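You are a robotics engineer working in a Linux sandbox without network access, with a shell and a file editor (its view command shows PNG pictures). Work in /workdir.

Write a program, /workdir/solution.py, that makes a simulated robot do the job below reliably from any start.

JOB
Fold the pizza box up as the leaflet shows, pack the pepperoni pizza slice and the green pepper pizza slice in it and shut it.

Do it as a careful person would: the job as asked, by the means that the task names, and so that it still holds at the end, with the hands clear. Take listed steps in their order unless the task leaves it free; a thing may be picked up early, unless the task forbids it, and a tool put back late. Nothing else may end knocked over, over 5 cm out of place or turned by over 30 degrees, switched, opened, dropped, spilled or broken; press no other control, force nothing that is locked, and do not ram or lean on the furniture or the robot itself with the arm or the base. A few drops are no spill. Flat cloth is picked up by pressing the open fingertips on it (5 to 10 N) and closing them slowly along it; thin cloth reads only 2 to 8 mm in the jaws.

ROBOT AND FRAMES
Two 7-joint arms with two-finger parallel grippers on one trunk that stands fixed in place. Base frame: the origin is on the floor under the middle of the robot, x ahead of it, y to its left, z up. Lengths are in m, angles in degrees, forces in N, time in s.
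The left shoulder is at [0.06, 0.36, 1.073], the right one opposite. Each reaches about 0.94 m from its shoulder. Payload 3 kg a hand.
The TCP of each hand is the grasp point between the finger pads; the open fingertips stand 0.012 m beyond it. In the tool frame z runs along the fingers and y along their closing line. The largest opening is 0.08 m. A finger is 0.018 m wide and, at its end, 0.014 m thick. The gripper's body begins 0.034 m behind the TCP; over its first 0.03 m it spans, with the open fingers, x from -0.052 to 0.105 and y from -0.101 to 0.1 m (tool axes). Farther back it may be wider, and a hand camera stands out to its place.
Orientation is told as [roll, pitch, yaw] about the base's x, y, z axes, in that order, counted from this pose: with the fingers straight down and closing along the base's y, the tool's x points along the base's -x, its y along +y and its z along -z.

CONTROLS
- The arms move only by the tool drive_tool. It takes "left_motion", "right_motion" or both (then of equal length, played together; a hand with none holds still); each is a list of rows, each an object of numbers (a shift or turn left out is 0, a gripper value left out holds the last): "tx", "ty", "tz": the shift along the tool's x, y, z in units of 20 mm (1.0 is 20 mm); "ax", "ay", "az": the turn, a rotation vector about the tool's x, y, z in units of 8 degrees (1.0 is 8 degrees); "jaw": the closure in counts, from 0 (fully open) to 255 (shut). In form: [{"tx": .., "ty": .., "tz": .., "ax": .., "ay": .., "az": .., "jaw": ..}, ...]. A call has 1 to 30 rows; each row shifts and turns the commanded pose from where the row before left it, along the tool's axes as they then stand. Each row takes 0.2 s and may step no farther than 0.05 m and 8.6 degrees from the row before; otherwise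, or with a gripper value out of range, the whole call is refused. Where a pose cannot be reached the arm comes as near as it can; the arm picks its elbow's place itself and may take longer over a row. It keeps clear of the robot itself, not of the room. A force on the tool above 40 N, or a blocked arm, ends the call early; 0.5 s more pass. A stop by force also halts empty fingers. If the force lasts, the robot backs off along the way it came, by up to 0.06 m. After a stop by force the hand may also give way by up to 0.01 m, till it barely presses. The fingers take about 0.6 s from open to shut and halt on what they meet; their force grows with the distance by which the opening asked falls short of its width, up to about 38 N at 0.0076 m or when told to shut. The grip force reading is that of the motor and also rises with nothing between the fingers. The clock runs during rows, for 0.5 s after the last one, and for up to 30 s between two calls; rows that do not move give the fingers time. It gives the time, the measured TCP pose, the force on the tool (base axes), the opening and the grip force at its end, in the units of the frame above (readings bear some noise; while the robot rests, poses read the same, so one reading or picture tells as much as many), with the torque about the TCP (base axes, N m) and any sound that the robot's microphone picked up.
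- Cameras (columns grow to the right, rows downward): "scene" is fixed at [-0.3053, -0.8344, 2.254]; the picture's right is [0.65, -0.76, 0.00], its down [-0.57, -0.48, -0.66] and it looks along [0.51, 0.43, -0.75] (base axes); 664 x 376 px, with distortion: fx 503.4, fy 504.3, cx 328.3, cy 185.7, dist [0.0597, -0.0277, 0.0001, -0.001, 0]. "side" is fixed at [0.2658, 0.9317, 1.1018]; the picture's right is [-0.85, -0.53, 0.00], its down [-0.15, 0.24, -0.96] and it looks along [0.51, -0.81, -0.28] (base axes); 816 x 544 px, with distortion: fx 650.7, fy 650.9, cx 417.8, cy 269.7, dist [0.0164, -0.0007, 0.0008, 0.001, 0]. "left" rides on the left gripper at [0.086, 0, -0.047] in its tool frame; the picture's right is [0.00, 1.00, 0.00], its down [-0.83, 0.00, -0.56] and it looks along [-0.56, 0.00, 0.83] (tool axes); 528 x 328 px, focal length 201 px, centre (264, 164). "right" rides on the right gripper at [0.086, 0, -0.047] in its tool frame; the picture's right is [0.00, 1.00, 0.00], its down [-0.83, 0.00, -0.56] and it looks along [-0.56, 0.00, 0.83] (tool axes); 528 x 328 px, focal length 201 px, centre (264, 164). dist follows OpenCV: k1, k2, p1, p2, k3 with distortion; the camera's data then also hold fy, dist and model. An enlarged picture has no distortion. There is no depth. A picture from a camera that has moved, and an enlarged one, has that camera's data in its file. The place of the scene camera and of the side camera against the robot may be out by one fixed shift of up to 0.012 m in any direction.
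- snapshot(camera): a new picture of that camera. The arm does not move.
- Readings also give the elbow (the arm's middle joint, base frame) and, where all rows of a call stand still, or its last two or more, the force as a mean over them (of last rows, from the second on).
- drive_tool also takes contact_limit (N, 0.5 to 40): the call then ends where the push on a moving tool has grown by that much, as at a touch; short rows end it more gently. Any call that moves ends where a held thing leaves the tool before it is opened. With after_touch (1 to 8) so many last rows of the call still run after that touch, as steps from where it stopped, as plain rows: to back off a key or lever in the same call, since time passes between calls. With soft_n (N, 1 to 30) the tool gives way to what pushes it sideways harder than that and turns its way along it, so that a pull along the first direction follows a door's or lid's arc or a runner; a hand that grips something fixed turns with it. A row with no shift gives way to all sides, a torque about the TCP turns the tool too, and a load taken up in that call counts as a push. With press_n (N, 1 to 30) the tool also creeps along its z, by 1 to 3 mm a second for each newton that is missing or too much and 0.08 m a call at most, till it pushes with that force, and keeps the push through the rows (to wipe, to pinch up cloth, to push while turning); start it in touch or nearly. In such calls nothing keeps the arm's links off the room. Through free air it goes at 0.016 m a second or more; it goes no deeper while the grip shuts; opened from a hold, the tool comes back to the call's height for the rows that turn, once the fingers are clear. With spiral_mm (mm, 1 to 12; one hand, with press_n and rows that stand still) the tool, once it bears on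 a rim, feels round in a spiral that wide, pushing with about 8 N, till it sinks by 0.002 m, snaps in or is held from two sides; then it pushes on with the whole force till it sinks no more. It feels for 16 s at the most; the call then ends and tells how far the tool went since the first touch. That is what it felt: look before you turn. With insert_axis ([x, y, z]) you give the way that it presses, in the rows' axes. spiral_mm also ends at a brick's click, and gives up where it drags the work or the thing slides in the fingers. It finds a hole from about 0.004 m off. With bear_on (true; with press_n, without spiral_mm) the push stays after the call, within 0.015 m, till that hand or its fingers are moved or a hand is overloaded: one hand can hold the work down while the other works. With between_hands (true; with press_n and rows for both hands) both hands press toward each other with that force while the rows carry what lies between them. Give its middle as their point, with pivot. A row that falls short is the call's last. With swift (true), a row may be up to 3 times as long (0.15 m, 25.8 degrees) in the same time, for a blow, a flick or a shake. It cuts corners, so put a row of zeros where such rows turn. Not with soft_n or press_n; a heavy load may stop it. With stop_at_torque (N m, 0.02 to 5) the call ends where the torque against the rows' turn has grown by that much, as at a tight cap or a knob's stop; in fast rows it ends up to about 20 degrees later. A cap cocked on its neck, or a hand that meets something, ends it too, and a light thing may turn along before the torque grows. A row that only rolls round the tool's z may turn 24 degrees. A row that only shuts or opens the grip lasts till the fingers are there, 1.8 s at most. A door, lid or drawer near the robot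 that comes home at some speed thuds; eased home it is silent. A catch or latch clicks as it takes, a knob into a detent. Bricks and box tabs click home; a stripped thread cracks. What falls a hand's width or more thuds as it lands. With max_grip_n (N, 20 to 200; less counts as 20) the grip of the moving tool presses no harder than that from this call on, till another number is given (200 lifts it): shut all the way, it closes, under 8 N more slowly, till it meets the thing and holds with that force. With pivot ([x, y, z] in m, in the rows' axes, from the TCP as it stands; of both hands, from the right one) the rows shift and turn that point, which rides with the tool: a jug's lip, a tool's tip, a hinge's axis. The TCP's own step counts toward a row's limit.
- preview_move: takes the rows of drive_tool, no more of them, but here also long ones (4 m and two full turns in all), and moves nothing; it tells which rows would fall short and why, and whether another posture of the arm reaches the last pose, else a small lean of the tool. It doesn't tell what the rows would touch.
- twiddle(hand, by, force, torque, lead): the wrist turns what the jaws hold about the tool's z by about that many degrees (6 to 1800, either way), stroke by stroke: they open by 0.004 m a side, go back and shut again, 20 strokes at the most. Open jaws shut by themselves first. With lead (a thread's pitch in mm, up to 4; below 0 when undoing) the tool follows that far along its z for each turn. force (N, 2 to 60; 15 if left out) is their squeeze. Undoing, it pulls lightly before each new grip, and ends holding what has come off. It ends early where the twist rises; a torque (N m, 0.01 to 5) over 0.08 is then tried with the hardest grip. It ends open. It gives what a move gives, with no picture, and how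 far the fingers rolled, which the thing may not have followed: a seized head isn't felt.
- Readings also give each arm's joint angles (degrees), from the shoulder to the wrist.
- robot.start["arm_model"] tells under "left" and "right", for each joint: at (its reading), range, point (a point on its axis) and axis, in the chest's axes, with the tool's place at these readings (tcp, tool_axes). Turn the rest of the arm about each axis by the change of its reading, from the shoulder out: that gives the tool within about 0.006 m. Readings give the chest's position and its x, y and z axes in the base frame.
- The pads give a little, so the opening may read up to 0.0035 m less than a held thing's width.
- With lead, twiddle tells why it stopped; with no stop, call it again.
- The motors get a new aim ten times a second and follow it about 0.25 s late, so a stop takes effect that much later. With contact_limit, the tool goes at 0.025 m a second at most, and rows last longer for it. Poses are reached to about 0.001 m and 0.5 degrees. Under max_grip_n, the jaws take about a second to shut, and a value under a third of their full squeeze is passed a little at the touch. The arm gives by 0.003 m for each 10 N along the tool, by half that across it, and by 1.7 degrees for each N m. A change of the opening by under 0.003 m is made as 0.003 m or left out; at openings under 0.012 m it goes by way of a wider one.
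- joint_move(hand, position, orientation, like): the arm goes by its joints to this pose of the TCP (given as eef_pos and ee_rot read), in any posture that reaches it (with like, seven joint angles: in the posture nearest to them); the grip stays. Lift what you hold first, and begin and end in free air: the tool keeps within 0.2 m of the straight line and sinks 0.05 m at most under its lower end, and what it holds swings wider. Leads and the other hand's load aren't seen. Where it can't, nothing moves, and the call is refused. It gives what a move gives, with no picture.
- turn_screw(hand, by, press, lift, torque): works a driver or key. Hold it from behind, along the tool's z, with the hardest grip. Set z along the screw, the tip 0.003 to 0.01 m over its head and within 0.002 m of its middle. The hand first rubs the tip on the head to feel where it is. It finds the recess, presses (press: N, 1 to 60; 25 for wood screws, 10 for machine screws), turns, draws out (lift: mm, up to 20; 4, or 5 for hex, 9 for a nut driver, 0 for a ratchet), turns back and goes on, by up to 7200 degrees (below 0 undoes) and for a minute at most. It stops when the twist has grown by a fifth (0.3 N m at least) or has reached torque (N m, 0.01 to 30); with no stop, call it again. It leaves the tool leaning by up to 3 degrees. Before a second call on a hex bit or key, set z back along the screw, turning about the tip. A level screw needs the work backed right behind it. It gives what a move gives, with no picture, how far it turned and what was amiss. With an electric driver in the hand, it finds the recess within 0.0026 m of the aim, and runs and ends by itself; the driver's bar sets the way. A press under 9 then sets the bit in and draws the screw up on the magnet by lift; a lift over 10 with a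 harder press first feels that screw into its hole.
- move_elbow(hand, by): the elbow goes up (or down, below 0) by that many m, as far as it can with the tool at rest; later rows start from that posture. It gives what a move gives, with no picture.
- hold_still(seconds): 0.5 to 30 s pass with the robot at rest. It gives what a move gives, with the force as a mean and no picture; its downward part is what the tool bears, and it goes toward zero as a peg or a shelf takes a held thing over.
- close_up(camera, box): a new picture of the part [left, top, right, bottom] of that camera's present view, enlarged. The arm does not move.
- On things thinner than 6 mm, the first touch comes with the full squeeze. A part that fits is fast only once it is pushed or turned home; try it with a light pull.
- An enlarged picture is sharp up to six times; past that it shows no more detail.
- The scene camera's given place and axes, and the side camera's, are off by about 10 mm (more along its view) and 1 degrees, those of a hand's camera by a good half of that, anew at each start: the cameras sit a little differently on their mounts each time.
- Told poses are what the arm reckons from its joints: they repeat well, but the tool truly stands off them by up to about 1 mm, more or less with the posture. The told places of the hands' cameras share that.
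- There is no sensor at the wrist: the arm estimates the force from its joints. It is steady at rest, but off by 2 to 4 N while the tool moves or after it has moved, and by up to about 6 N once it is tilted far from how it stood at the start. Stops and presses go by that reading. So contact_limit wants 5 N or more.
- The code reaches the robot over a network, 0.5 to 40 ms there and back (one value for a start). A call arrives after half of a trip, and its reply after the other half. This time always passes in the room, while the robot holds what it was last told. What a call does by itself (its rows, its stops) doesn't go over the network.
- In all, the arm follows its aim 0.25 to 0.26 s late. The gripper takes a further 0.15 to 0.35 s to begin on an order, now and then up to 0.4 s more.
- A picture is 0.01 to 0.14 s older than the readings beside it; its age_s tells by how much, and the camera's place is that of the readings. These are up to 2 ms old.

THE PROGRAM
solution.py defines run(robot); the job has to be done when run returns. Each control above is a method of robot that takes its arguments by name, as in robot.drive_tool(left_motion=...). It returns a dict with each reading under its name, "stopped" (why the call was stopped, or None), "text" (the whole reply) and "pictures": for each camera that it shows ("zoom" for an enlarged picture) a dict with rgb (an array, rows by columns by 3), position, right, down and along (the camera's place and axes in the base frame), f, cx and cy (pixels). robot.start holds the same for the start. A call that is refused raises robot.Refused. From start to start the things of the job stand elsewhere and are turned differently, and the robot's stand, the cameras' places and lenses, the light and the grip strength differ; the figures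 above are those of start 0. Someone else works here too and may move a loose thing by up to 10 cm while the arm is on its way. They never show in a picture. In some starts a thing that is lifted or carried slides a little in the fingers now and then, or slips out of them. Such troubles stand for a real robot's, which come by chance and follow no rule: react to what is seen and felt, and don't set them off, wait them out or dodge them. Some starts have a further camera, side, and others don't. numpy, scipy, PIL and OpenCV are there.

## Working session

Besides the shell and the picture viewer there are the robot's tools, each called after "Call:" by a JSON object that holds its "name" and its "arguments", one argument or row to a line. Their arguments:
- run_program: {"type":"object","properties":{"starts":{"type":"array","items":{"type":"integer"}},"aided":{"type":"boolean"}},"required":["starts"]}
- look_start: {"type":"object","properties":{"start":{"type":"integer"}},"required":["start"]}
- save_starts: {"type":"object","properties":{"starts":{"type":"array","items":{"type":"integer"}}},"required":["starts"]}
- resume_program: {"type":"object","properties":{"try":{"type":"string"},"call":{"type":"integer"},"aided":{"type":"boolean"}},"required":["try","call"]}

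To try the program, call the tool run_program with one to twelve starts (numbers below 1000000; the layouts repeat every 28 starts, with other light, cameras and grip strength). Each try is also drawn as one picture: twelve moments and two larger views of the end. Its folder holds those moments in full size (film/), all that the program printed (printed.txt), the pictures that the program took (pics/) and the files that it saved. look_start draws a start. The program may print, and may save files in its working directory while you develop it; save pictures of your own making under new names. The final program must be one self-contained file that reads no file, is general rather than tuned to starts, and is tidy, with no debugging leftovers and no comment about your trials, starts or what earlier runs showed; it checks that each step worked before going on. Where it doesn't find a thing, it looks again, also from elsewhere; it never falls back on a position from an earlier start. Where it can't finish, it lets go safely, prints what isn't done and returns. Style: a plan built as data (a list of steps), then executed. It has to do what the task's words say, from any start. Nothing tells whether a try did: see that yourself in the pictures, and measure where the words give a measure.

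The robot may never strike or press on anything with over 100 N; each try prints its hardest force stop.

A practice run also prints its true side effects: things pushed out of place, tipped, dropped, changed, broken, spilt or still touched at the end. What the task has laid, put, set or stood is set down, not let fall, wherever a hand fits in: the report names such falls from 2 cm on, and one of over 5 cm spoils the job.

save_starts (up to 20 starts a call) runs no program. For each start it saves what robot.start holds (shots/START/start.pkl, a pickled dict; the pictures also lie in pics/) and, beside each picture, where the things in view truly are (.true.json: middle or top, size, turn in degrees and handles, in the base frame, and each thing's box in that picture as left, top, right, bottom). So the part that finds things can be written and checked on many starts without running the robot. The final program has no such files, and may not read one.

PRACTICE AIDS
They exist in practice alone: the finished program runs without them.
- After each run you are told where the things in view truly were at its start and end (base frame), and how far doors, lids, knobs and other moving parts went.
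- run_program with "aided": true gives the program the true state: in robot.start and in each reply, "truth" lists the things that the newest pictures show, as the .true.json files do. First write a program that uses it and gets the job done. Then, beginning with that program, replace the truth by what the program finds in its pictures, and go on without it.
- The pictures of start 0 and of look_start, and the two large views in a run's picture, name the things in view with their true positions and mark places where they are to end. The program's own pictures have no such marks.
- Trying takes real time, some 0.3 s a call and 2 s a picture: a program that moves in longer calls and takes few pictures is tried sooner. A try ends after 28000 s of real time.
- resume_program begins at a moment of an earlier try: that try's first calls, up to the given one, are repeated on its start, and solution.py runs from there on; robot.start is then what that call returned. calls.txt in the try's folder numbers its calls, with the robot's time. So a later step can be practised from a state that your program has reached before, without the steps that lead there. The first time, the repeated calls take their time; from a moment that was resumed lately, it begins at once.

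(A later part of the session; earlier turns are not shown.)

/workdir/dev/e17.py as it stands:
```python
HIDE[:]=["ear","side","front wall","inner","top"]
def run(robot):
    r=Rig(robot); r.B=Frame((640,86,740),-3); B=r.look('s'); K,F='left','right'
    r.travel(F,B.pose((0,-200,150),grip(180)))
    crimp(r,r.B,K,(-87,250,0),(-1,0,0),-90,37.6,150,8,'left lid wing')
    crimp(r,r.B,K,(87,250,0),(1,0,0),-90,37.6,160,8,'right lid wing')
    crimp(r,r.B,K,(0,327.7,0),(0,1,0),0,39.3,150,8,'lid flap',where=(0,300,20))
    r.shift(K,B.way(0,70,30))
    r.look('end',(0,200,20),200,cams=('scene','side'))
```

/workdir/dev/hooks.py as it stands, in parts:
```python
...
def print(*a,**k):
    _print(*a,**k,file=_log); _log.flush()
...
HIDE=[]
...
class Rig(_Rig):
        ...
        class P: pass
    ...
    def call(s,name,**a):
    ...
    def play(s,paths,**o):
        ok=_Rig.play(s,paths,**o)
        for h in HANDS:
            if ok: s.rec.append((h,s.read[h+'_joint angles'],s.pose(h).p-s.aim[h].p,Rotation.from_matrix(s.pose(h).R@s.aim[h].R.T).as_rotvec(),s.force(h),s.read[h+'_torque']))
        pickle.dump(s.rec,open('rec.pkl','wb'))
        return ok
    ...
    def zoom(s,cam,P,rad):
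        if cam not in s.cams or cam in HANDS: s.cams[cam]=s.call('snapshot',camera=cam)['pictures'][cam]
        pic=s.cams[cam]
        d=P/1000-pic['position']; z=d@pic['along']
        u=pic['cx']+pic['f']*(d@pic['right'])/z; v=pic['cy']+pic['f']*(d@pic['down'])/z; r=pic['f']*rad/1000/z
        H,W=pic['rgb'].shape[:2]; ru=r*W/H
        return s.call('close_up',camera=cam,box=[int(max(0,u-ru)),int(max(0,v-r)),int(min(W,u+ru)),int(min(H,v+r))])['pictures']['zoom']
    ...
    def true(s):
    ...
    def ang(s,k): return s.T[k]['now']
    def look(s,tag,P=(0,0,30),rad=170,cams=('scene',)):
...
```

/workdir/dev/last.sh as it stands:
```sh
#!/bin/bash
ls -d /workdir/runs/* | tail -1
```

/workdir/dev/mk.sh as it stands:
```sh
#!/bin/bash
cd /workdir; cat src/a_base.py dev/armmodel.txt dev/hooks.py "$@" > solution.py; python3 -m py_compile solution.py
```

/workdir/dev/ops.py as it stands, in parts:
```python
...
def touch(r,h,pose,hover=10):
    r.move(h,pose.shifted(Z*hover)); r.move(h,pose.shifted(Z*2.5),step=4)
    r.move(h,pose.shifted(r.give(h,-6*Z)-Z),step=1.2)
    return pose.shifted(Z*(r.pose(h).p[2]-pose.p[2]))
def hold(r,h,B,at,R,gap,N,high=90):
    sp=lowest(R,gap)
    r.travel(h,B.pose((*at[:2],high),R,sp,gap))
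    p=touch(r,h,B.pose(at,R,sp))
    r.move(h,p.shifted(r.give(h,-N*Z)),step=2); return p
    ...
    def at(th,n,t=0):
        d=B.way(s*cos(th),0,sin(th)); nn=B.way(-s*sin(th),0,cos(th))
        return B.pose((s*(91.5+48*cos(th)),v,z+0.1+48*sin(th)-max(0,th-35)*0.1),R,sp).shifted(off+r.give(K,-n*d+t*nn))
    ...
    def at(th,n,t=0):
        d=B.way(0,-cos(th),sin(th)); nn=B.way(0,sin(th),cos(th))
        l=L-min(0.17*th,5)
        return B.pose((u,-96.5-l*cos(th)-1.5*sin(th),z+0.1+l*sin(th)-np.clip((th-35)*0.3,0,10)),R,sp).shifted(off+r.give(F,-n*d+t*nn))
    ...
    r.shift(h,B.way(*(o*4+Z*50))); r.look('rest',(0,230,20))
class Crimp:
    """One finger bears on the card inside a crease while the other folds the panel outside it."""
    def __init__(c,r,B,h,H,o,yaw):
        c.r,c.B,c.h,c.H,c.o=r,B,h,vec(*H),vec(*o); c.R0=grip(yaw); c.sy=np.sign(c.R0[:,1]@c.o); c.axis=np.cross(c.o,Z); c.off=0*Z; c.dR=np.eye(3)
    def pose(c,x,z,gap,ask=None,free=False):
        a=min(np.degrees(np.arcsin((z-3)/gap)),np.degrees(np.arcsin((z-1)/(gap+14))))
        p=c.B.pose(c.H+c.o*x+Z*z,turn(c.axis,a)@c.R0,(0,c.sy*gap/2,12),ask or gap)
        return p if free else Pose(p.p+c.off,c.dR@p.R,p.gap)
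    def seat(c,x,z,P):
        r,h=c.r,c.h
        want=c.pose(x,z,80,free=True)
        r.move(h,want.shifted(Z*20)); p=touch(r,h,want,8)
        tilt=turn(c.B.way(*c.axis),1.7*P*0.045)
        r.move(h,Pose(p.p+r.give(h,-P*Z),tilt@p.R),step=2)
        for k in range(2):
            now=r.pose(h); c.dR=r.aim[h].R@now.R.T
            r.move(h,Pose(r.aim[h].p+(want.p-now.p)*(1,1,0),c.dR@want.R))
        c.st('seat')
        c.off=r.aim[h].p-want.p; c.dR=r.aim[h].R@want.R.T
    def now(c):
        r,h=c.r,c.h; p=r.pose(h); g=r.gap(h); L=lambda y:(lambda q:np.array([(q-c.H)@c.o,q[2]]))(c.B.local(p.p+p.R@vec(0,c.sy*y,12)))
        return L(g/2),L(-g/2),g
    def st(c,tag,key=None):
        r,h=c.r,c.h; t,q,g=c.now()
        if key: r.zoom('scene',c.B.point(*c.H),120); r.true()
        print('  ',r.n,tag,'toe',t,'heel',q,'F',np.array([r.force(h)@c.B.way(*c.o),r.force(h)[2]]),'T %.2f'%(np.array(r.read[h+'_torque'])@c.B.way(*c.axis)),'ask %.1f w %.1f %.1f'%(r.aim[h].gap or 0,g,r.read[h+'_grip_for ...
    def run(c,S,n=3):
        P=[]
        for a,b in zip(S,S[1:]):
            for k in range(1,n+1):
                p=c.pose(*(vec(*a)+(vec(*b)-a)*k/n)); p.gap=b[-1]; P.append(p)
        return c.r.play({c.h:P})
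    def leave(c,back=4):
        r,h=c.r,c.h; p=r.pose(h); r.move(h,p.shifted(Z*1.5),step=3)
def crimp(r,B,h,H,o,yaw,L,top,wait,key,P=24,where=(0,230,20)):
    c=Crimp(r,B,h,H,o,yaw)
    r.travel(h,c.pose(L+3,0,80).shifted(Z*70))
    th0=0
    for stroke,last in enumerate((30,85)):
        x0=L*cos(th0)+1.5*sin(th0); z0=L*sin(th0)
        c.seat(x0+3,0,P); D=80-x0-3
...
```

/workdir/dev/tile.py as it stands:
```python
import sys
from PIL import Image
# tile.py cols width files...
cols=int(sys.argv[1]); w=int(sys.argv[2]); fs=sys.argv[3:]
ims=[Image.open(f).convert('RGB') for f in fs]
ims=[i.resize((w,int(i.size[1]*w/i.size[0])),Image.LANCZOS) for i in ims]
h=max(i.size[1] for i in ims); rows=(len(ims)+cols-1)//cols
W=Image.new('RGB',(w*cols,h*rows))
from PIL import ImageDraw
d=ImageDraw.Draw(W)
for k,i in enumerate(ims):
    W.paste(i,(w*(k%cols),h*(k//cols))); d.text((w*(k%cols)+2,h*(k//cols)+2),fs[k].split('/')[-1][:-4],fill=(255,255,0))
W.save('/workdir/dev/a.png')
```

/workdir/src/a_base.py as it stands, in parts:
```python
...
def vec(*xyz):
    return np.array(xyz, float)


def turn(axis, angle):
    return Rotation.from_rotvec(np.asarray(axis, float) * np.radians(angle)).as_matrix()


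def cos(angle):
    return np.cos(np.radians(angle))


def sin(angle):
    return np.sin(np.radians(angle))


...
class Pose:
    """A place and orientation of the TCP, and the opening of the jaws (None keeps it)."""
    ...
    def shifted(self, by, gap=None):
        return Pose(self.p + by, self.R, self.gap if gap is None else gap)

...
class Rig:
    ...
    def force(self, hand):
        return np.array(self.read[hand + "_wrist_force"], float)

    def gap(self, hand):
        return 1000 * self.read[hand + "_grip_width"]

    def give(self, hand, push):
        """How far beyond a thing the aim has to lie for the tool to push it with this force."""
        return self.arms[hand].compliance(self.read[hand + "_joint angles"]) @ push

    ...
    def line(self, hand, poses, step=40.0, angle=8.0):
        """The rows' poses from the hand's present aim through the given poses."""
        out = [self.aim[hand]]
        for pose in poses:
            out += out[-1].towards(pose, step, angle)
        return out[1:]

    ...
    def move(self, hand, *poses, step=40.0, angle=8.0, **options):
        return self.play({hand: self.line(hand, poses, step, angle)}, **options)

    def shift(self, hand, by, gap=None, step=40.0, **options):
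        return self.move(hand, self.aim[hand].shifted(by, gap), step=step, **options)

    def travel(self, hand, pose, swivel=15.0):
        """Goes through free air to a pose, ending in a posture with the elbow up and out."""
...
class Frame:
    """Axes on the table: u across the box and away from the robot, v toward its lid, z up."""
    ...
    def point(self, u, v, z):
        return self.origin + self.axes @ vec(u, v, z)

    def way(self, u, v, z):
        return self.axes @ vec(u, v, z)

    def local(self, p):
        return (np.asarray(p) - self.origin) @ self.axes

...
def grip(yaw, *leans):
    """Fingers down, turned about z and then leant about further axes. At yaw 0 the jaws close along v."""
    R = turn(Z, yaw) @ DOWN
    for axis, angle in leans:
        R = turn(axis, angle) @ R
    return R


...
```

```bash
cd /workdir; d=$(dev/last.sh); cat $d/log.txt; python3 dev/tile.py 5 320 $d/v*.png
```

```text
LOOK 2 s [639.6  86.2] -2.6 t 0 0.741 
   12 seat toe [41.   0.1] heel [-39.    2.3] F [ 0.8 26.6] T 0.30 ask 0.0 w 80.0 0.1
   14 grab toe [39.   0.1] heel [-33.9   2.3] F [ 5.8 28.3] T 0.36 ask 69.5 w 72.9 6.7 0.6 [ 0.  -0.6]
   16 t4 toe [38.5  0.2] heel [-34.4   2.2] F [ 7.5 24.6] T -0.71 ask 69.5 w 72.9 6.1 0.7 [ 0.8 -0.8]
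   18 t8 toe [38.3  2.6] heel [-34.6   2.4] F [ 8.2 22.8] T -0.83 ask 69.5 w 72.9 6.0 4.0 [ 0.8 -0.8]
   20 t12 toe [37.8  5.1] heel [-34.7   2.2] F [ 7.1 22.5] T -0.97 ask 69.5 w 72.5 5.8 7.9 [ 1.  -0.8]
   22 t16 toe [37.2  7.4] heel [-34.8   2.6] F [ 8.4 22.5] T -1.01 ask 69.5 w 72.2 4.8 10.7 [ 1.  -0.8]
   24 t20 toe [33.2 10.1] heel [-34.7   2.7] F [ 3.4 23.2] T -0.84 ask 69.5 w 68.3 0.1 0.1 [ 1.  -0.8]
   26 t24 toe [29.5 11.7] heel [-34.3   2.9] F [ 1.7 21.6] T -0.88 ask 66.1 w 64.4 0.0 0.2 [ 0.8 -0.8]
   28 t28 toe [29.  13.8] heel [-34.5   3.2] F [ 1.4 19.5] T -0.78 ask 66.1 w 64.4 0.0 0.2 [ 0.8 -0.8]
LOOK 33 mid [640.6  85.4] -2.7 t 0 0.742 
   40 seat toe [40.9  0.1] heel [-39.1   2.3] F [-1.4 25.1] T 0.56 ask 0.0 w 80.0 0.2
STOP 41 stopped in row 7 (left hand): the force on the tool passed its limit at 40 N (the readings are from after the stop); the commanded pose is now the measured one
   42 grab toe [35.9  0.4] heel [-32.    2.6] F [0.6 1.5] T -0.11 ask 0.0 w 67.9 0.0 0.4 [ 1.6 -0.9]
   44 t4 toe [34.9  0.3] heel [-33.7   2.3] F [ 4.8 24.3] T -0.72 ask 69.5 w 68.6 0.0 0.5 [ 2.3 -1.5]
   46 t10 toe [34.9  3.6] heel [-33.7   2.2] F [ 4.  22.2] T -0.86 ask 69.5 w 68.6 0.1 0.5 [ 2.3 -1.5]
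   48 t16 toe [33.7  7.3] heel [-34.1   2.6] F [ 6.1 24.9] T -0.93 ask 69.5 w 67.9 0.0 0.5 [ 2.3 -1.5]
   50 t22 toe [33.1 10.7] heel [-33.9   2.6] F [ 6.2 25.6] T -0.99 ask 69.5 w 67.5 0.0 0.5 [ 2.3 -1.5]
   52 t28 toe [32.5 14.1] heel [-34.1   3. ] F [ 5.7 24.3] T -0.90 ask 66.1 w 67.5 0.1 0.5 [ 2.3 -1.5]
   54 t34 toe [31.6 16. ] heel [-34.3   3.1] F [ 6.9 24.9] T -0.97 ask 66.1 w 67.1 0.0 0.5 [ 2.3 -1.5]
   56 t40 toe [30.5 16.6] heel [-34.4   3.1] F [ 9.6 26.4] T -0.88 ask 66.1 w 66.3 0.0 0.5 [ 2.3 -1.5]
   58 t46 toe [25.3 15.8] heel [-33.9   3.3] F [ 2.9 23.2] T -0.80 ask 62.0 w 60.5 0.1 0.5 [ 1.7 -1.7]
   60 t52 toe [24.8 15.7] heel [-34.    3.3] F [ 4.9 24.5] T -0.83 ask 62.0 w 60.1 0.1 0.5 [ 1.7 -1.7]
   62 t58 toe [23.8 16.4] heel [-34.1   3.6] F [ 7.5 26.3] T -0.85 ask 62.0 w 59.3 0.0 0.5 [ 1.9 -1.7]
   64 t64 toe [22.  16.4] heel [-35.    3.2] F [ 9.4 26.8] T -0.78 ask 57.6 w 58.5 0.0 0.5 [ 2.1 -2.1]
   66 t70 toe [16.2 15.8] heel [-34.6   3.5] F [ 3.1 23.3] T -0.69 ask 54.2 w 52.3 0.1 0.5 [ 1.9 -2.1]
   68 t76 toe [14.9 16.4] heel [-34.6   3.7] F [ 6.8 26.1] T -0.60 ask 54.2 w 51.1 0.1 0.5 [ 1.9 -2.1]
   70 t82 toe [10.6 15.8] heel [-34.6   3.6] F [ 4.2 26. ] T -0.76 ask 49.2 w 46.8 0.1 0.5 [ 1.9 -2.1]
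LOOK 75 mid [646.6  82.6] -4.6 t 0 0.742 
   82 seat toe [39.  15.2] heel [-38.4   2.9] F [ 0.1 22.3] T -0.89 ask 0.0 w 78.4 0.0
   84 over toe [31.   3.6] heel [-37.3   2.2] F [ 3.2 21.7] T -0.74 ask 68.9 w 68.3 0.1 0.5 [-0.8  0.3]
   86 over toe [16.2 22.6] heel [-37.    4.8] F [ 3.5 20.6] T -0.69 ask 58.6 w 56.2 0.1 0.5 [-1.2  0.3]
   88 over toe [ 3.9 28.4] heel [-37.9   6.5] F [ 8.6 24.3] T -0.43 ask 47.9 w 47.2 0.0 0.5 [-1.2  0.3]
   90 over toe [-9.7 24.9] heel [-38.    7.7] F [ 4.4 22.6] T -0.22 ask 37.2 w 33.1 0.0 0.5 [-1.4  0.3]
   92 over toe [-16.3  20.4] heel [-38.1   7.2] F [ 8.1 25.3] T -0.15 ask 26.8 w 25.4 0.0 0.5 [-1.4  0.3]
   94 over toe [-20.5  14.4] heel [-37.7   6. ] F [ 9.2 23.9] T 0.09 ask 23.2 w 19.1 0.0 0.5 [-1.4  0.3]
LOOK 96 over [645.4  83. ] -4.4 t 0 0.742 
LOOK 100 rest [648.   82.6] -4.7 t 0 0.742 
   109 seat toe [39.9 -0.2] heel [-39.2   2. ] F [-2.5 25.4] T -0.44 ask 0.0 w 79.2 0.1
   111 grab toe [37.9 -0.2] heel [-33.5   2. ] F [ 6.3 21. ] T -0.55 ask 69.5 w 71.4 3.8 1.4 [-0.8 -0.4]
   113 t4 toe [37.2  1.3] heel [-34.2   2.1] F [ 6.2 20.1] T -1.10 ask 69.5 w 71.4 4.4 3.5 [-1.3 -0.4]
   115 t8 toe [37.1  3.4] heel [-34.3   2.2] F [ 6.3 19.8] T -1.11 ask 69.5 w 71.4 3.4 6.5 [-1.3 -0.4]
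   117 t12 toe [36.8  5.8] heel [-34.5   2.3] F [ 6.8 20.1] T -1.22 ask 69.5 w 71.4 3.3 9.7 [-1.3 -0.4]
   119 t16 toe [36.4  8.5] heel [-34.3   2.4] F [ 5.8 19.7] T -1.11 ask 69.5 w 71.0 3.0 13.6 [-1.3 -0.4]
   121 t20 toe [32.7 10.9] heel [-34.7   2.7] F [ 2.7 22.2] T -0.94 ask 69.5 w 67.9 0.1 0.1 [-1.3 -0.4]
   123 t24 toe [30.6 12.4] heel [-34.6   2.7] F [ 0.3 22.5] T -1.03 ask 66.1 w 65.9 0.1 0.2 [-1.3 -0.4]
   125 t28 toe [29.7 15. ] heel [-34.7   3. ] F [ 2.2 20.7] T -0.91 ask 66.1 w 65.5 0.1 0.2 [-1.3 -0.4]
LOOK 130 mid [646.2  82.6] -4.5 t 0 0.742 
   137 seat toe [40.1  0.1] heel [-39.1   2.5] F [-2.5 24.3] T -0.46 ask 0.0 w 79.2 0.0
   139 grab toe [38.9 -0.1] heel [-34.4   2.1] F [ 4.6 21.9] T -0.50 ask 69.5 w 73.3 8.1 0.3 [-0.2  0.1]
   141 t4 toe [38.1  1.2] heel [-35.2   2. ] F [ 6.1 20.3] T -0.94 ask 69.5 w 73.3 8.9 2.4 [-1.  -0.1]
   143 t10 toe [37.9  4.7] heel [-35.3   2.1] F [ 6.8 18.9] T -1.10 ask 69.5 w 73.3 7.2 7.3 [-1.  -0.1]
   145 t16 toe [37.3  8.6] heel [-35.3   2.7] F [ 6.9 19.2] T -1.05 ask 69.5 w 72.9 7.4 12.3 [-1.2 -0. ]
   147 t22 toe [36.5 12.1] heel [-35.4   2.7] F [ 7.1 20.1] T -1.30 ask 69.5 w 72.5 6.1 17.3 [-1.2 -0. ]
   149 t28 toe [29.  14.6] heel [-35.5   3. ] F [-2.  22.2] T -0.97 ask 66.1 w 65.5 0.0 1.8 [-1.2 -0. ]
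   151 t34 toe [28.1 17. ] heel [-35.5   3.3] F [ 0.3 20. ] T -0.96 ask 66.1 w 65.1 0.2 1.8 [-1.2 -0. ]
   153 t40 toe [28.1 17. ] heel [-35.5   3.3] F [ 0.2 21. ] T -1.01 ask 66.1 w 65.1 0.1 1.8 [-1.2 -0. ]
   155 t46 toe [24.2 16.4] heel [-35.5   3.2] F [-2.7 20.4] T -1.00 ask 62.0 w 61.2 0.0 1.8 [-1.2 -0. ]
   157 t52 toe [23.2 17.5] heel [-35.7   3.6] F [ 0.2 20.6] T -0.85 ask 62.0 w 60.5 0.1 1.8 [-1.2 -0. ]
   159 t58 toe [22.5 17.9] heel [-35.9   3.6] F [ 3.2 19.6] T -0.74 ask 62.0 w 60.1 0.1 1.8 [-1.2 -0. ]
   161 t64 toe [18.5 16.8] heel [-35.6   3.5] F [-1.3 20.7] T -0.83 ask 57.6 w 55.8 0.1 1.8 [-1.  -0.1]
   163 t70 toe [17.2 17.8] heel [-35.6   3.8] F [ 3.5 20.7] T -0.72 ask 54.2 w 54.6 0.1 1.8 [-1.  -0.1]
   165 t76 toe [16.4 18.9] heel [-35.7   4.2] F [ 5.6 20.9] T -0.73 ask 54.2 w 54.2 0.0 1.8 [-1.  -0.1]
   167 t82 toe [ 9.6 17.2] heel [-35.3   4. ] F [ 2.6 22.2] T -0.75 ask 49.2 w 46.8 0.2 1.8 [-0.6 -0. ]
LOOK 172 mid [644.7  82.7] -4.4 t 0 0.742 Rlidwing=2
   179 seat toe [40.1 15.8] heel [-37.6   3.1] F [ 2.8 15.4] T -0.80 ask 0.0 w 78.8 0.0
   181 over toe [30.3  4. ] heel [-38.    2.4] F [ 2.2 16.9] T -0.69 ask 68.9 w 68.3 0.0 1.8 [-0.8  0.1]
   183 over toe [15.2 22.4] heel [-38.6   4.8] F [ 2.9 15.3] T -0.72 ask 58.5 w 56.6 0.1 1.8 [-0.7  0.2]
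   185 over toe [ 3.4 28.9] heel [-39.3   7. ] F [ 6.3 16.9] T -0.53 ask 47.8 w 48.0 0.1 1.8 [-0.5  0.2]
   187 over toe [-10.4  25.5] heel [-39.8   7.9] F [ 6.6 15.4] T -0.34 ask 37.2 w 34.3 0.1 1.8 [-0.7  0. ]
   189 over toe [-18.   21.3] heel [-40.9   8. ] F [ 7.5 17.4] T -0.36 ask 26.1 w 26.5 0.1 1.8 [-1.7  0.1]
   191 over toe [-23.   12.9] heel [-41.5   5.7] F [ 4.6 17. ] T -0.27 ask 18.8 w 19.9 0.1 1.8 [-3.1  0. ]
LOOK 193 over [641.4  83. ] -4.4 t 0 0.742 Rlidwing=2
LOOK 197 rest [642.4  82.5] -4.3 t 0 0.742 Rlidwing=2
   206 seat toe [42.2 -0.1] heel [-37.7   2.1] F [-0.5 23.9] T 0.01 ask 0.0 w 80.0 0.1
STOP 207 stopped in row 4 (left hand): the force on the tool passed its limit at 40 N (the readings are from after the stop); the commanded pose is now the measured one
   208 grab toe [39.4  0.3] heel [-33.    2.5] F [-0.5  2.7] T 0.12 ask 0.0 w 72.5 0.0 0.4 [-0.4 -0.5]
   210 t4 toe [37.9  1.1] heel [-34.5   2.1] F [ 0.8 23.1] T -0.76 ask 69.5 w 72.5 5.6 1.6 [-0.1 -1.3]
   212 t8 toe [38.   3.7] heel [-34.2   2.1] F [ 2.  22.8] T -0.79 ask 69.5 w 72.2 5.7 5.2 [-0.1 -1.3]
   214 t12 toe [37.8  6. ] heel [-34.3   2.2] F [ 2.7 23.1] T -0.92 ask 69.5 w 72.2 4.5 8.7 [-0.1 -1.3]
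   216 t16 toe [37.2  8.8] heel [-34.3   2.5] F [ 4.1 23.1] T -0.97 ask 69.5 w 71.8 3.9 12.2 [-0.1 -1.3]
   218 t20 toe [33.6 11.2] heel [-34.5   2.6] F [ 2.1 23.4] T -0.90 ask 69.5 w 68.6 0.1 0.2 [-0.1 -1.3]
   220 t24 toe [29.8 12.7] heel [-34.2   2.7] F [ 0.2 21.9] T -0.99 ask 66.1 w 64.7 0.1 0.2 [-0.2 -1.1]
   222 t28 toe [29.  15.2] heel [-34.3   3.4] F [ 1.  20.6] T -0.82 ask 66.1 w 64.4 0.0 0.2 [-0.2 -1.1]
LOOK 227 mid [642.   79.6] -4.1 t 0 0.742 Rlidwing=2
   234 seat toe [41.2 -0.1] heel [-38.8   2.1] F [-5.9 25.8] T -0.11 ask 0.0 w 80.0 0.0
   236 grab toe [41.2 -0.1] heel [-30.6   2.1] F [ 1.5 24.3] T 0.02 ask 69.5 w 71.8 5.2 1.1 [0.3 1.4]
   238 t4 toe [40.8  1.1] heel [-30.6   1.9] F [ 1.6 20.8] T -0.67 ask 69.5 w 71.4 4.8 3.1 [0.3 1.4]
   240 t10 toe [40.7  4.8] heel [-30.7   2.3] F [ 4.  21.6] T -0.75 ask 69.5 w 71.4 4.4 7.8 [0.5 1.4]
   242 t16 toe [40.1  8.6] heel [-30.7   2.5] F [ 2.9 21. ] T -0.92 ask 69.5 w 71.0 3.1 12.4 [0.5 1.4]
   244 t22 toe [36.6 12.6] heel [-30.7   2.9] F [ 2.5 21.9] T -0.84 ask 69.5 w 67.9 0.1 0.1 [0.5 1.4]
   246 t28 toe [35.2 15.9] heel [-30.7   3.1] F [ 4.1 21.1] T -0.74 ask 66.1 w 67.1 0.1 0.2 [0.5 1.4]
   248 t34 toe [35.  17.8] heel [-31.    3.4] F [ 3.4 19.9] T -0.83 ask 66.1 w 67.5 0.1 0.2 [0.5 1.4]
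   250 t40 toe [29.4 16.9] heel [-30.7   3.5] F [ 1.7 19.2] T -0.74 ask 62.7 w 61.6 0.0 0.2 [0.3 1.8]
   252 t46 toe [29.1 16.8] heel [-30.6   3.4] F [ 2.9 19.6] T -0.73 ask 62.7 w 61.2 0.1 0.2 [0.3 1.8]
   254 t52 toe [28.7 17.7] heel [-30.5   3.6] F [ 3.5 20.7] T -0.68 ask 62.7 w 60.8 0.1 0.2 [0.3 1.8]
   256 t58 toe [28.1 18.1] heel [-30.7   3.6] F [ 5.9 21.3] T -0.68 ask 59.3 w 60.5 0.0 0.2 [0.3 1.8]
   258 t64 toe [27.7 18.1] heel [-30.7   3.6] F [ 7.2 21.4] T -0.68 ask 59.3 w 60.1 0.0 0.2 [0.3 1.8]
   260 t70 toe [19.6 17. ] heel [-30.6   3.6] F [ 4.  21.4] T -0.62 ask 54.5 w 51.9 0.1 0.2 [0.1 1.8]
   262 t76 toe [19.  17.6] heel [-30.6   3.7] F [ 4.8 22.2] T -0.61 ask 51.1 w 51.5 0.1 0.2 [0.1 1.8]
   264 t82 toe [13.1 16.9] heel [-30.3   4.3] F [ 3.8 19.8] T -0.53 ask 47.7 w 45.2 0.0 0.2 [0.1 2. ]
LOOK 269 mid [642.  77.] -4.3 t 0 0.742 Rlidwing=2
   276 seat toe [41.  15.7] heel [-38.   3.] F [-4.3 15. ] T -0.74 ask 0.0 w 80.0 0.1
   278 over toe [33.3  4.2] heel [-35.7   2.4] F [-1.8 14.3] T -0.45 ask 69.1 w 69.0 0.8 0.2 [0.1 1.6]
   280 over toe [20.9 23.7] heel [-32.3   5.4] F [ 5.1 15.5] T -0.42 ask 58.5 w 56.2 0.0 0.1 [-0.1  1.2]
   282 over toe [ 8.3 30.2] heel [-34.3   7.3] F [ 5.7 16.6] T 0.03 ask 47.9 w 48.4 0.2 0.1 [0. 0.]
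   284 over toe [-8.3 26.8] heel [-36.8   8.4] F [ 2.8 16.1] T -0.01 ask 37.1 w 33.9 0.0 0.1 [ 0.1 -1.6]
   286 over toe [-14.6  22.5] heel [-36.4   8.2] F [ 5.6 18.7] T -0.14 ask 26.3 w 26.1 0.0 0.1 [ 0.1 -1. ]
   288 over toe [-20.3  16.3] heel [-38.    7.3] F [ 5.1 16.2] T -0.08 ask 22.6 w 19.9 0.1 0.1 [ 0.7 -3.4]
LOOK 290 over [642.2  73.4] -4.1 t 0 0.742 Rlidwing=2
LOOK 294 rest [643.   68.6] -4.1 t 0 0.742 Rlidwing=2
LOOK 298 end [643.   68.6] -4.1 t 0 0.742 Rlidwing=2
```

```bash
cd /workdir; python3 - <<'EOF'
s=open('dev/ops.py').read()
s=s[:s.index('class Crimp')]
s+='''class Crimp:
    """One finger bears on the card inside a crease while the other folds the panel outside it."""
    def __init__(c,r,B,h,H,o,yaw,key):
        c.r,c.B,c.h,c.H,c.o,c.key=r,B,h,vec(*H),vec(*o),key; c.R0=grip(yaw); c.sy=np.sign(c.R0[:,1]@c.o); c.axis=np.cross(c.o,Z); c.off=0*Z; c.dR=np.eye(3)
    def pose(c,x,z,gap):
        a=min(np.degrees(np.arcsin((z-2.5)/gap)),np.degrees(np.arcsin((z-0.9)/(gap+13.6))))
        return c.B.pose(c.H+c.o*x+Z*z,turn(c.axis,a)@c.R0,(0,c.sy*gap/2,12))
    def seat(c,x,z,P):
        r,h=c.r,c.h; c.P=P
        want=c.pose(x,z,80)
        r.move(h,want.shifted(Z*20,80)); p=touch(r,h,want,8)
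        tilt=turn(c.B.way(*c.axis),1.7*P*0.03)
        r.move(h,Pose(p.p+r.give(h,-P*Z),tilt@p.R),step=2)
        now=r.pose(h); c.dR=r.aim[h].R@now.R.T
        r.move(h,Pose(r.aim[h].p+(want.p-now.p)*(1,1,0),c.dR@want.R))
        c.st('seat')
        c.off=r.aim[h].p-want.p; c.dR=r.aim[h].R@want.R.T; c.at=(x,z,80); c.ask=80
    def now(c):
        r,h=c.r,c.h; p=r.pose(h); g=r.gap(h); L=lambda y:(lambda q:np.array([(q-c.H)@c.o,q[2]]))(c.B.local(p.p+p.R@vec(0,c.sy*y,12)))
        return L(g/2),L(-g/2),g
    def st(c,tag):
        r,h=c.r,c.h; t,q,g=c.now()
        r.zoom('scene',c.B.point(*c.H),120); r.true()
        print('  ',r.n,tag,'toe',t,'heel',q,'F',np.array([r.force(h)@c.B.way(*c.o),r.force(h)[2]]),'T %.2f'%(np.array(r.read[h+'_torque'])@c.B.way(*c.axis)),'ask %.1f w %.1f %.1f'%(r.aim[h].gap or 0,g,r.read[h+'_grip_force']),r.ang(c.key),c.B.local(r.B.origin)[:2])
    def go(c,x,z,short,tag='',n=3):
        r,h=c.r,c.h; heel=c.now()[1]
        g=np.hypot(x-heel[0],z-heel[1]); c.ask=min(c.ask,g-short); P=[]
        c.off=c.off+r.give(h,-Z*np.clip(c.P-r.force(h)[2],-6,6)*0.5)
        for k in range(1,n+1):
            p=c.pose(*(vec(*c.at)+(vec(x,z,g)-c.at)*k/n)); P.append(Pose(p.p+c.off,c.dR@p.R,c.ask))
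        c.at=(x,z,g); ok=r.play({h:P}); c.st(tag); return ok
    def leave(c):
        r,h=c.r,c.h; p=r.pose(h); r.move(h,p.shifted(Z*1.5),step=3)
def crimp(r,B,h,H,o,yaw,L,top,wait,key,P=24,where=(0,230,20),G=11):
    c=Crimp(r,B,h,H,o,yaw,key)
    r.travel(h,c.pose(L+3,0,80).shifted(Z*70))
    c.seat(L+2.5,0,12); short=1
    c.go(L,0,short,'grab'); c.P=P
    for t in (0,0,0,6,12,17,22,27,32,37,42,47,52):
        N=r.read[h+'_grip_force']
        short=np.clip(short+np.clip((G-N)/3.5,-1.5,2.5),3.3,9)
        c.go(L*cos(t)-1.5,L*sin(t),short,'t%d'%t)
    r.call('hold_still',seconds=2)
    c.leave(); r.move(h,c.pose(L+3,5,80).shifted(Z*3,80),step=5); c.B=r.look('mid',where,120); th0=r.ang(key)
    x0=L*cos(th0)+1.5*sin(th0); c.seat(x0+2.5,2,P-4); rr=0.66*L
    c.go(x0,2,2,'grab')
    for t in np.arange(th0+6,top+4,6):
        t=min(t,top); z=min(2+L*(sin(t)-sin(th0)),rr*0.9) if t<90 else 1.5+rr*sin(t)-1.5*cos(t)
        a=np.degrees(np.arctan2(z-1,c.at[0]-c.now()[1][0]+13.6))
        if t<90+a: x=L*cos(t)+1.5*sin(t)+(1.5+L*sin(t)-z)*np.tan(np.radians(a))
        else: x=rr*cos(t)+1.5*sin(t)
        c.go(x,z,2.5,'t%d'%t)
    r.call('hold_still',seconds=wait); r.look('over',where,120)
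    c.leave()
    r.move(h,*[c.pose(rr*cos(t)+1.5*sin(t),3.5+rr*sin(t),r.gap(h)) for t in np.linspace(top,100,5)],step=6); r.shift(h,Z*50); r.look('rest',where,120)
'''
open('dev/ops.py','w').write(s)
EOF
dev/mk.sh dev/ops.py dev/e17.py
```

```text
(no output)
```

Call:
{"name": "resume_program", "arguments": {
  "try": "runs/041_start1",
  "call": 216,
  "aided": true
}}

```text
start 1: the program crashed; ended at 425 s after 97 calls; force stops 0; side effects: pizza box left dust is still touched; picture: runs/044_start1/film.png
truly, at the start (base frame, m): pizza box middle [0.642, 0.087, 0.741], turned -3.0 degrees; pepperoni pizza slice middle [0.618, -0.292, 0.761], turned -115.0 degrees; pizza box inside top [0.642, 0.088, 0.743], turned -3.0 degrees; green pepper pizza slice middle [0.759, -0.367, 0.761], turned -120.0 degrees; pizza box left back ear middle [0.532, 0.212, 0.741], turned to 0.0 degrees (shut 90.0, open 0.0); pizza box back wall middle [0.648, 0.207, 0.741], turned to -0.0 degrees (shut 90.0, open 0.0); pizza box left side middle [0.526, 0.092, 0.741], turned to 0.0 degrees (shut 90.0, open 0.0); pizza box left lid wing middle [0.548, 0.331, 0.741], turned to 0.0 degrees (shut 90.0, open 0.0); pizza box lid middle [0.653, 0.323, 0.741], turned to 0.0 degrees (shut 90.0, open 0.0); pizza box right back ear middle [0.763, 0.201, 0.741], turned to 0.0 degrees (shut 90.0, open 0.0); pizza box right side middle [0.757, 0.081, 0.741], turned to 0.0 degrees (shut 90.0, open 0.0); pizza box left front ear middle [0.521, -0.03, 0.741], turned to -0.0 degrees (shut 90.0, open 0.0); serving board middle [0.688, -0.329, 0.746], turned -118.0 degrees; pizza box front wall middle [0.636, -0.034, 0.741], turned to -0.0 degrees (shut 90.0, open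 0.0); pizza box wall top middle [0.635, -0.061, 0.741], turned to -0.0 degrees (shut 90.0, open 0.0); pizza box right lid wing middle [0.759, 0.321, 0.741], turned to 0.0 degrees (shut 90.0, open 0.0)
truly, at the end (base frame, m): pizza box middle [0.657, 0.078, 0.741], turned -9.0 degrees; pepperoni pizza slice middle [0.618, -0.292, 0.761], turned -115.0 degrees; pizza box inside top [0.657, 0.08, 0.743], turned -9.0 degrees; green pepper pizza slice middle [0.759, -0.367, 0.761], turned -120.0 degrees; pizza box left lid wing middle [0.609, 0.328, 0.76], turned to 95.8 degrees (shut 90.0, open 0.0); pizza box lid middle [0.692, 0.312, 0.741], turned to 0.0 degrees (shut 90.0, open 0.0); pizza box lid flap middle [0.709, 0.422, 0.742], turned to 0.3 degrees (shut 90.0, open 0.0); pizza box wall top middle [0.642, -0.014, 0.79], turned to 79.9 degrees (shut 90.0, open 0.0); pizza box back wall middle [0.675, 0.198, 0.742], turned to -0.0 degrees (shut 90.0, open 0.0); pizza box left back ear middle [0.607, 0.183, 0.766], turned to 84.8 degrees (shut 90.0, open 0.0); pizza box front wall middle [0.642, -0.017, 0.766], turned to 89.5 degrees (shut 90.0, open 0.0); pizza box inner wall middle [0.643, -0.01, 0.767], turned to 99.1 degrees (shut 90.0, open 0.0); pizza box right lid wing middle [0.797, 0.299, 0.742], turned to 0.2 degrees (shut 90.0, open 0.0); pizza box right back ear middle [0.735, 0.163, 0.766], turned to 85.5 degrees (shut 90.0, open 0.0); pizza box left side middle [0.566, 0.092, 0.766], turned to 89.9 degrees (shut 90.0, open 0.0); pizza box right side middle [0.747, 0.064, 0.766], turned to 88.7 degrees (shut 90.0, open 0.0)
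truly, parts that move: pizza box left back ear turns from 90 (shut) to 0 (open) degrees: 0 at the start, 0 to 84.9 on the way, 84.8 at the end; pizza box back wall turns from 90 (shut) to 0 (open) degrees: -0 at the start, -0.1 to -0 on the way, -0 at the end; pizza box left side turns from 90 (shut) to 0 (open) degrees: 0 at the start, 0 to 90 on the way, 89.9 at the end; pizza box left lid wing turns from 90 (shut) to 0 (open) degrees: 0 at the start, 0 to 131.4 on the way, 95.8 at the end; pizza box lid turns from 90 (shut) to 0 (open) degrees: 0 at the start, 0 to 0.1 on the way, 0 at the end; pizza box right back ear turns from 90 (shut) to 0 (open) degrees: 0 at the start, 0 to 85.7 on the way, 85.5 at the end; pizza box right side turns from 90 (shut) to 0 (open) degrees: 0 at the start, 0 to 88.7 on the way, 88.7 at the end; pizza box left front ear turns from 90 (shut) to 0 (open) degrees: -0 at the start, -0 to -0 on the way, -0 at the end
solution.py:498: RuntimeWarning: invalid value encountered in arcsin
  a=min(np.degrees(np.arcsin((z-2.5)/gap)),np.degrees(np.arcsin((z-0.9)/(gap+13.6))))
  r = _umath_linalg.det(a, signature=signature)
Traceback (most recent call last):
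  File "solution.py", line 552, in run
    crimp(r,r.B,K,(-87,250,0),(-1,0,0),-90,37.6,150,8,'left lid wing')
    ~~~~~^^^^^^^^^^^^^^^^^^^^^^^^^^^^^^^^^^^^^^^^^^^^^^^^^^^^^^^^^^^^^
  File "solution.py", line 547, in crimp
    r.move(h,*[c.pose(rr*cos(t)+1.5*sin(t),3.5+rr*sin(t),r.gap(h)) for t in np.linspace(top,100,5)],step=6); r.shift(h,Z*50); r.look('rest',where,120)
    ~~~~~~^^^^^^^^^^^^^^^^^^^^^^^^^^^^^^^^^^^^^^^^^^^^^^^^^^^^^^^^^^^^^^^^^^^^^^^^^^^^^^^^^^^^^^^^^^^^^^^^^
  File "solution.py", line 172, in move
    return self.play({hand: self.line(hand, poses, step, angle)}, **options)
                            ~~~~~~~~~^^^^^^^^^^^^^^^^^^^^^^^^^^
  File "solution.py", line 152, in line
    out += out[-1].towards(pose, step, angle)
           ~~~~~~~~~~~~~~~^^^^^^^^^^^^^^^^^^^
  File "solution.py", line 47, in towards
    rv = Rotation.from_matrix(self.R.T @ other.R).as_rotvec()
         ~~~~~~~~~~~~~~~~~~~~^^^^^^^^^^^^^^^^^^^^
  File "scipy/spatial/transform/_rotation.pyx", line 1159, in scipy.spatial.transform._rotation.Rotation.from_matrix
numpy.linalg.LinAlgError: SVD did not converge
```

```bash
cd /workdir; d=$(dev/last.sh); cat $d/log.txt | cut -c1-130; python3 dev/tile.py 5 320 $d/v*.png
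```

```text
LOOK 2 s [639.6  86.2] -2.6 t 0 0.741 
   11 seat toe [40.4  0.2] heel [-39.2   2.4] F [ 2.7 10.9] T -0.05 ask 0.0 w 79.6 0.0 0.0 [0. 0.]
   13 grab toe [39.   0.2] heel [-38.1   2.5] F [ 1.6 11.4] T 0.14 ask 75.8 w 77.2 3.5 0.1 [0.8 0. ]
   15 t0 toe [39.3  0.2] heel [-36.    2.4] F [ 5.6 17.1] T 0.12 ask 71.0 w 75.3 10.4 0.1 [0.8 0. ]
   17 t0 toe [35.   0.5] heel [-35.2   2.9] F [-4.   2.7] T 0.24 ask 68.6 w 70.2 0.1 0.8 [ 3.7 -1.2]
   19 t0 toe [35.1  0.2] heel [-33.5   2.4] F [ 0.  21.7] T 0.38 ask 65.4 w 68.6 7.3 0.9 [ 3.7 -1.2]
   21 t6 toe [34.8  1.8] heel [-33.5   2.4] F [-0.5 16.1] T -0.83 ask 62.4 w 68.3 11.7 3.1 [ 3.7 -1.2]
   23 t12 toe [34.5  5.4] heel [-33.3   2.4] F [ 0.3 19. ] T -0.94 ask 62.1 w 67.9 10.7 8.3 [ 3.7 -1.2]
   25 t17 toe [34.1  7.8] heel [-33.2   2.5] F [ 1.8 22.8] T -1.13 ask 61.4 w 67.5 10.6 11.8 [ 3.7 -1.2]
   27 t22 toe [33.5 10.7] heel [-33.1   2.4] F [ 3.1 24.6] T -1.15 ask 60.6 w 67.1 12.4 16.4 [ 3.7 -1.2]
   29 t27 toe [32.4 13.9] heel [-33.   3.] F [ 3.3 24.1] T -1.00 ask 60.1 w 66.3 12.3 20.5 [ 3.7 -1.2]
   31 t32 toe [31.1 17.1] heel [-32.9   3.4] F [ 4.9 26.4] T -0.97 ask 59.3 w 65.5 12.1 25.4 [ 3.7 -1.2]
   33 t37 toe [29.5 20. ] heel [-33.1   3.7] F [ 6.5 26.9] T -0.69 ask 58.5 w 64.7 12.0 30.2 [ 3.7 -1.2]
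   35 t42 toe [27.6 23.2] heel [-32.4   4.7] F [ 6.8 24.3] T -0.68 ask 57.6 w 62.8 10.6 35.2 [ 3.7 -1.2]
   37 t47 toe [25.6 25.9] heel [-31.5   5.2] F [10.1 28. ] T -0.64 ask 55.2 w 60.8 10.9 40.2 [ 3.7 -1.2]
   39 t52 toe [22.9 28.6] heel [-30.3   6.3] F [10.6 25.7] T -0.41 ask 52.7 w 57.7 9.9 45.5 [ 3.9 -1.2]
LOOK 43 mid [647.2  84.4] -4.1 t 0 0.742 Llidwing=22
   50 seat toe [37.6  1.7] heel [-41.9   2.3] F [ 1.2 21. ] T -0.83 ask 0.0 w 79.6 0.1 22.2 [-0.2 -0.2]
   52 grab toe [37.5  1.7] heel [-41.7   2.3] F [ 3.6 22.5] T -0.68 ask 75.3 w 79.2 8.5 22.3 [-0.2 -0.2]
   54 t28 toe [36.   5.9] heel [-41.9   2.5] F [ 2.6 21. ] T -0.68 ask 73.8 w 78.0 5.8 29.0 [-0.2 -0.2]
   56 t34 toe [34.7  9.3] heel [-41.8   2.6] F [ 4.9 22.9] T -0.77 ask 72.8 w 76.8 7.8 34.7 [ 0.  -0.2]
   58 t40 toe [32.8 12.7] heel [-41.8   3.1] F [ 3.9 20.3] T -0.75 ask 71.4 w 75.3 7.4 40.7 [ 0.  -0.2]
   60 t46 toe [30.4 15.8] heel [-41.8   3.3] F [ 4.4 21. ] T -0.68 ask 69.6 w 73.3 8.8 46.7 [ 0.  -0.2]
   62 t52 toe [27.8 18.6] heel [-42.1   3.9] F [ 5.  22.4] T -0.57 ask 67.7 w 71.4 8.3 52.5 [ 0.  -0.2]
   64 t58 toe [25.1 21.1] heel [-41.9   4.6] F [ 3.2 19.6] T -0.36 ask 65.7 w 69.0 7.5 58.6 [ 0.  -0.2]
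   66 t64 toe [21.8 23.5] heel [-41.9   5.2] F [ 4.3 23.3] T -0.38 ask 62.9 w 66.3 7.3 64.6 [ 0.  -0.2]
   68 t70 toe [19.  24.7] heel [-41.7   5.8] F [ 3.6 20.4] T -0.17 ask 60.0 w 63.6 6.9 69.7 [ 0.  -0.2]
   70 t76 toe [15.8 22.6] heel [-37.3   5.2] F [ 7.  18.2] T -0.38 ask 56.5 w 55.8 0.0 61.2 [ 3.9 -1.9]
   72 t82 toe [11.9 24.3] heel [-37.2   6.3] F [ 1.  20.7] T -0.23 ask 49.6 w 52.3 5.8 66.9 [ 4.3 -1.9]
   74 t88 toe [ 8.3 24.5] heel [-36.    6.9] F [ 3.3 21.5] T -0.17 ask 45.8 w 47.6 4.4 74.5 [ 4.3 -1.9]
   76 t94 toe [ 2.7 26.7] heel [-36.1   7.4] F [-1.1 18. ] T -0.48 ask 42.2 w 43.3 0.6 84.8 [ 4.3 -1.9]
   78 t100 toe [-0.7 27.2] heel [-36.1   8.1] F [-0.3 19.7] T -0.41 ask 38.7 w 40.2 2.4 90.2 [ 4.3 -1.9]
   80 t106 toe [-5.1 26. ] heel [-35.8   8.2] F [-0.6 18.9] T -0.46 ask 34.8 w 35.5 0.7 97.6 [ 4.3 -1.9]
   82 t112 toe [-10.   24.8] heel [-35.7   8.7] F [-1.1 19.5] T -0.51 ask 30.9 w 30.4 0.2 106.3 [ 4.3 -1.9]
   84 t118 toe [-13.4  23.9] heel [-35.8   9. ] F [-1.7 19.7] T -0.41 ask 26.9 w 26.9 0.7 112.1 [ 4.3 -1.9]
   86 t124 toe [-15.3  23.1] heel [-35.8   9.4] F [-3.5 18.6] T -0.32 ask 24.4 w 24.6 1.7 115.2 [ 4.3 -1.9]
   88 t130 toe [-17.3  22.2] heel [-35.3  10. ] F [-1.2 21.7] T -0.37 ask 21.6 w 21.8 0.4 118.5 [ 4.3 -1.9]
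   90 t136 toe [-19.5  20.9] heel [-35.   10.4] F [-0.2 20.8] T -0.62 ask 18.4 w 18.7 1.9 121.7 [ 4.3 -1.9]
   92 t142 toe [-20.4  20.5] heel [-34.9  10.8] F [-0.8 23.7] T -0.48 ask 15.4 w 17.5 2.9 123.7 [ 4.1 -1.9]
   94 t148 toe [-21.9  16.9] heel [-33.7   9.4] F [ 0.4 19.1] T -0.32 ask 13.0 w 14.0 1.0 131.3 [ 4.1 -1.9]
LOOK 96 over [651.2  82.2] -5.3 t 0 0.742 Llidwing=131
```

```bash
cd /workdir; python3 - <<'EOF'
s=open('dev/ops.py').read()
s=s[:s.index('def crimp(')]
s+='''def crimp(r,B,h,H,o,yaw,L,top,wait,key,P=24,where=(0,230,20),G=11):
    c=Crimp(r,B,h,H,o,yaw,key)
    r.travel(h,c.pose(L+3,0,80).shifted(Z*70))
    c.seat(L+2.5,0,14); short=1
    c.go(L,0,short,'grab'); c.P=P; c.off=c.off+r.give(h,-6*Z)
    for t in (2,3,6,12,17,22,27,32,37,42,47,52,57):
        N=r.read[h+'_grip_force']
        short=np.clip(short+np.clip((G-N)/3.5,-1.5,1.8),3.3,9)
        c.go(L*cos(t)-1.0,L*sin(t),short,'t%d'%t,n=2)
    r.call('hold_still',seconds=2)
    g=r.gap(h); p=c.pose(L*cos(30)+3,18,g+12); r.move(h,Pose(p.p+c.off,c.dR@p.R,g+12),step=4)
    c.leave(); r.shift(h,Z*10,80); c.B=B=r.look('mid',where,120); th0=r.ang(key)
    o=vec(*o); rr=0.72*L
    def at(t,push=0):
        if t<90: x,z=L*cos(t)+1.5*sin(t),min(5+max(0,L*(sin(t)-sin(th0))),rr+1.5)
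        else: x,z=rr*cos(t)+1.5*sin(t),1.5+rr*sin(t)-1.5*cos(t)
        return B.pose(c.H+o*x+Z*z,c.R0,(0,c.sy*40,12)).shifted(r.give(h,push*B.way(*(Z*cos(t)-o*sin(t)))))
    r.move(h,at(th0).shifted(B.way(*o)*4+Z*8),at(th0).shifted(B.way(*o)*4),step=8)
    r.play({h:r.line(h,[at(t,6) for t in np.linspace(th0+4,top,int((top-th0)/6))],8)}); c.st('over')
    r.call('hold_still',seconds=wait); r.look('over',where,120)
    r.play({h:r.line(h,[at(t) for t in np.linspace(top-5,0.6*top-18,10)],8)}); r.shift(h,Z*50); r.look('rest',where,120)
'''
open('dev/ops.py','w').write(s)
EOF
cat > dev/e17.py <<'EOF'
HIDE[:]=["ear","side","front wall","inner","top"]
def run(robot):
    r=Rig(robot); r.B=Frame((640,86,740),-3); B=r.look('s'); K,F='left','right'
    hp=hold(r,F,B,(0,60,3),grip(180,(U,22)),10,25,110); r.st(F)
    crimp(r,r.B,K,(-87,240,0),(-1,0,0),-90,37.6,140,8,'left lid wing')
    crimp(r,r.B,K,(87,240,0),(1,0,0),-90,37.6,155,8,'right lid wing')
    crimp(r,r.B,K,(0,327.7,0),(0,1,0),0,39.3,160,8,'lid flap',where=(0,300,20))
    r.shift(K,B.way(0,70,30))
    r.look('end',(0,200,20),200,cams=('scene','side'))
EOF
dev/mk.sh dev/ops.py dev/e17.py
```

```text
(no output)
```

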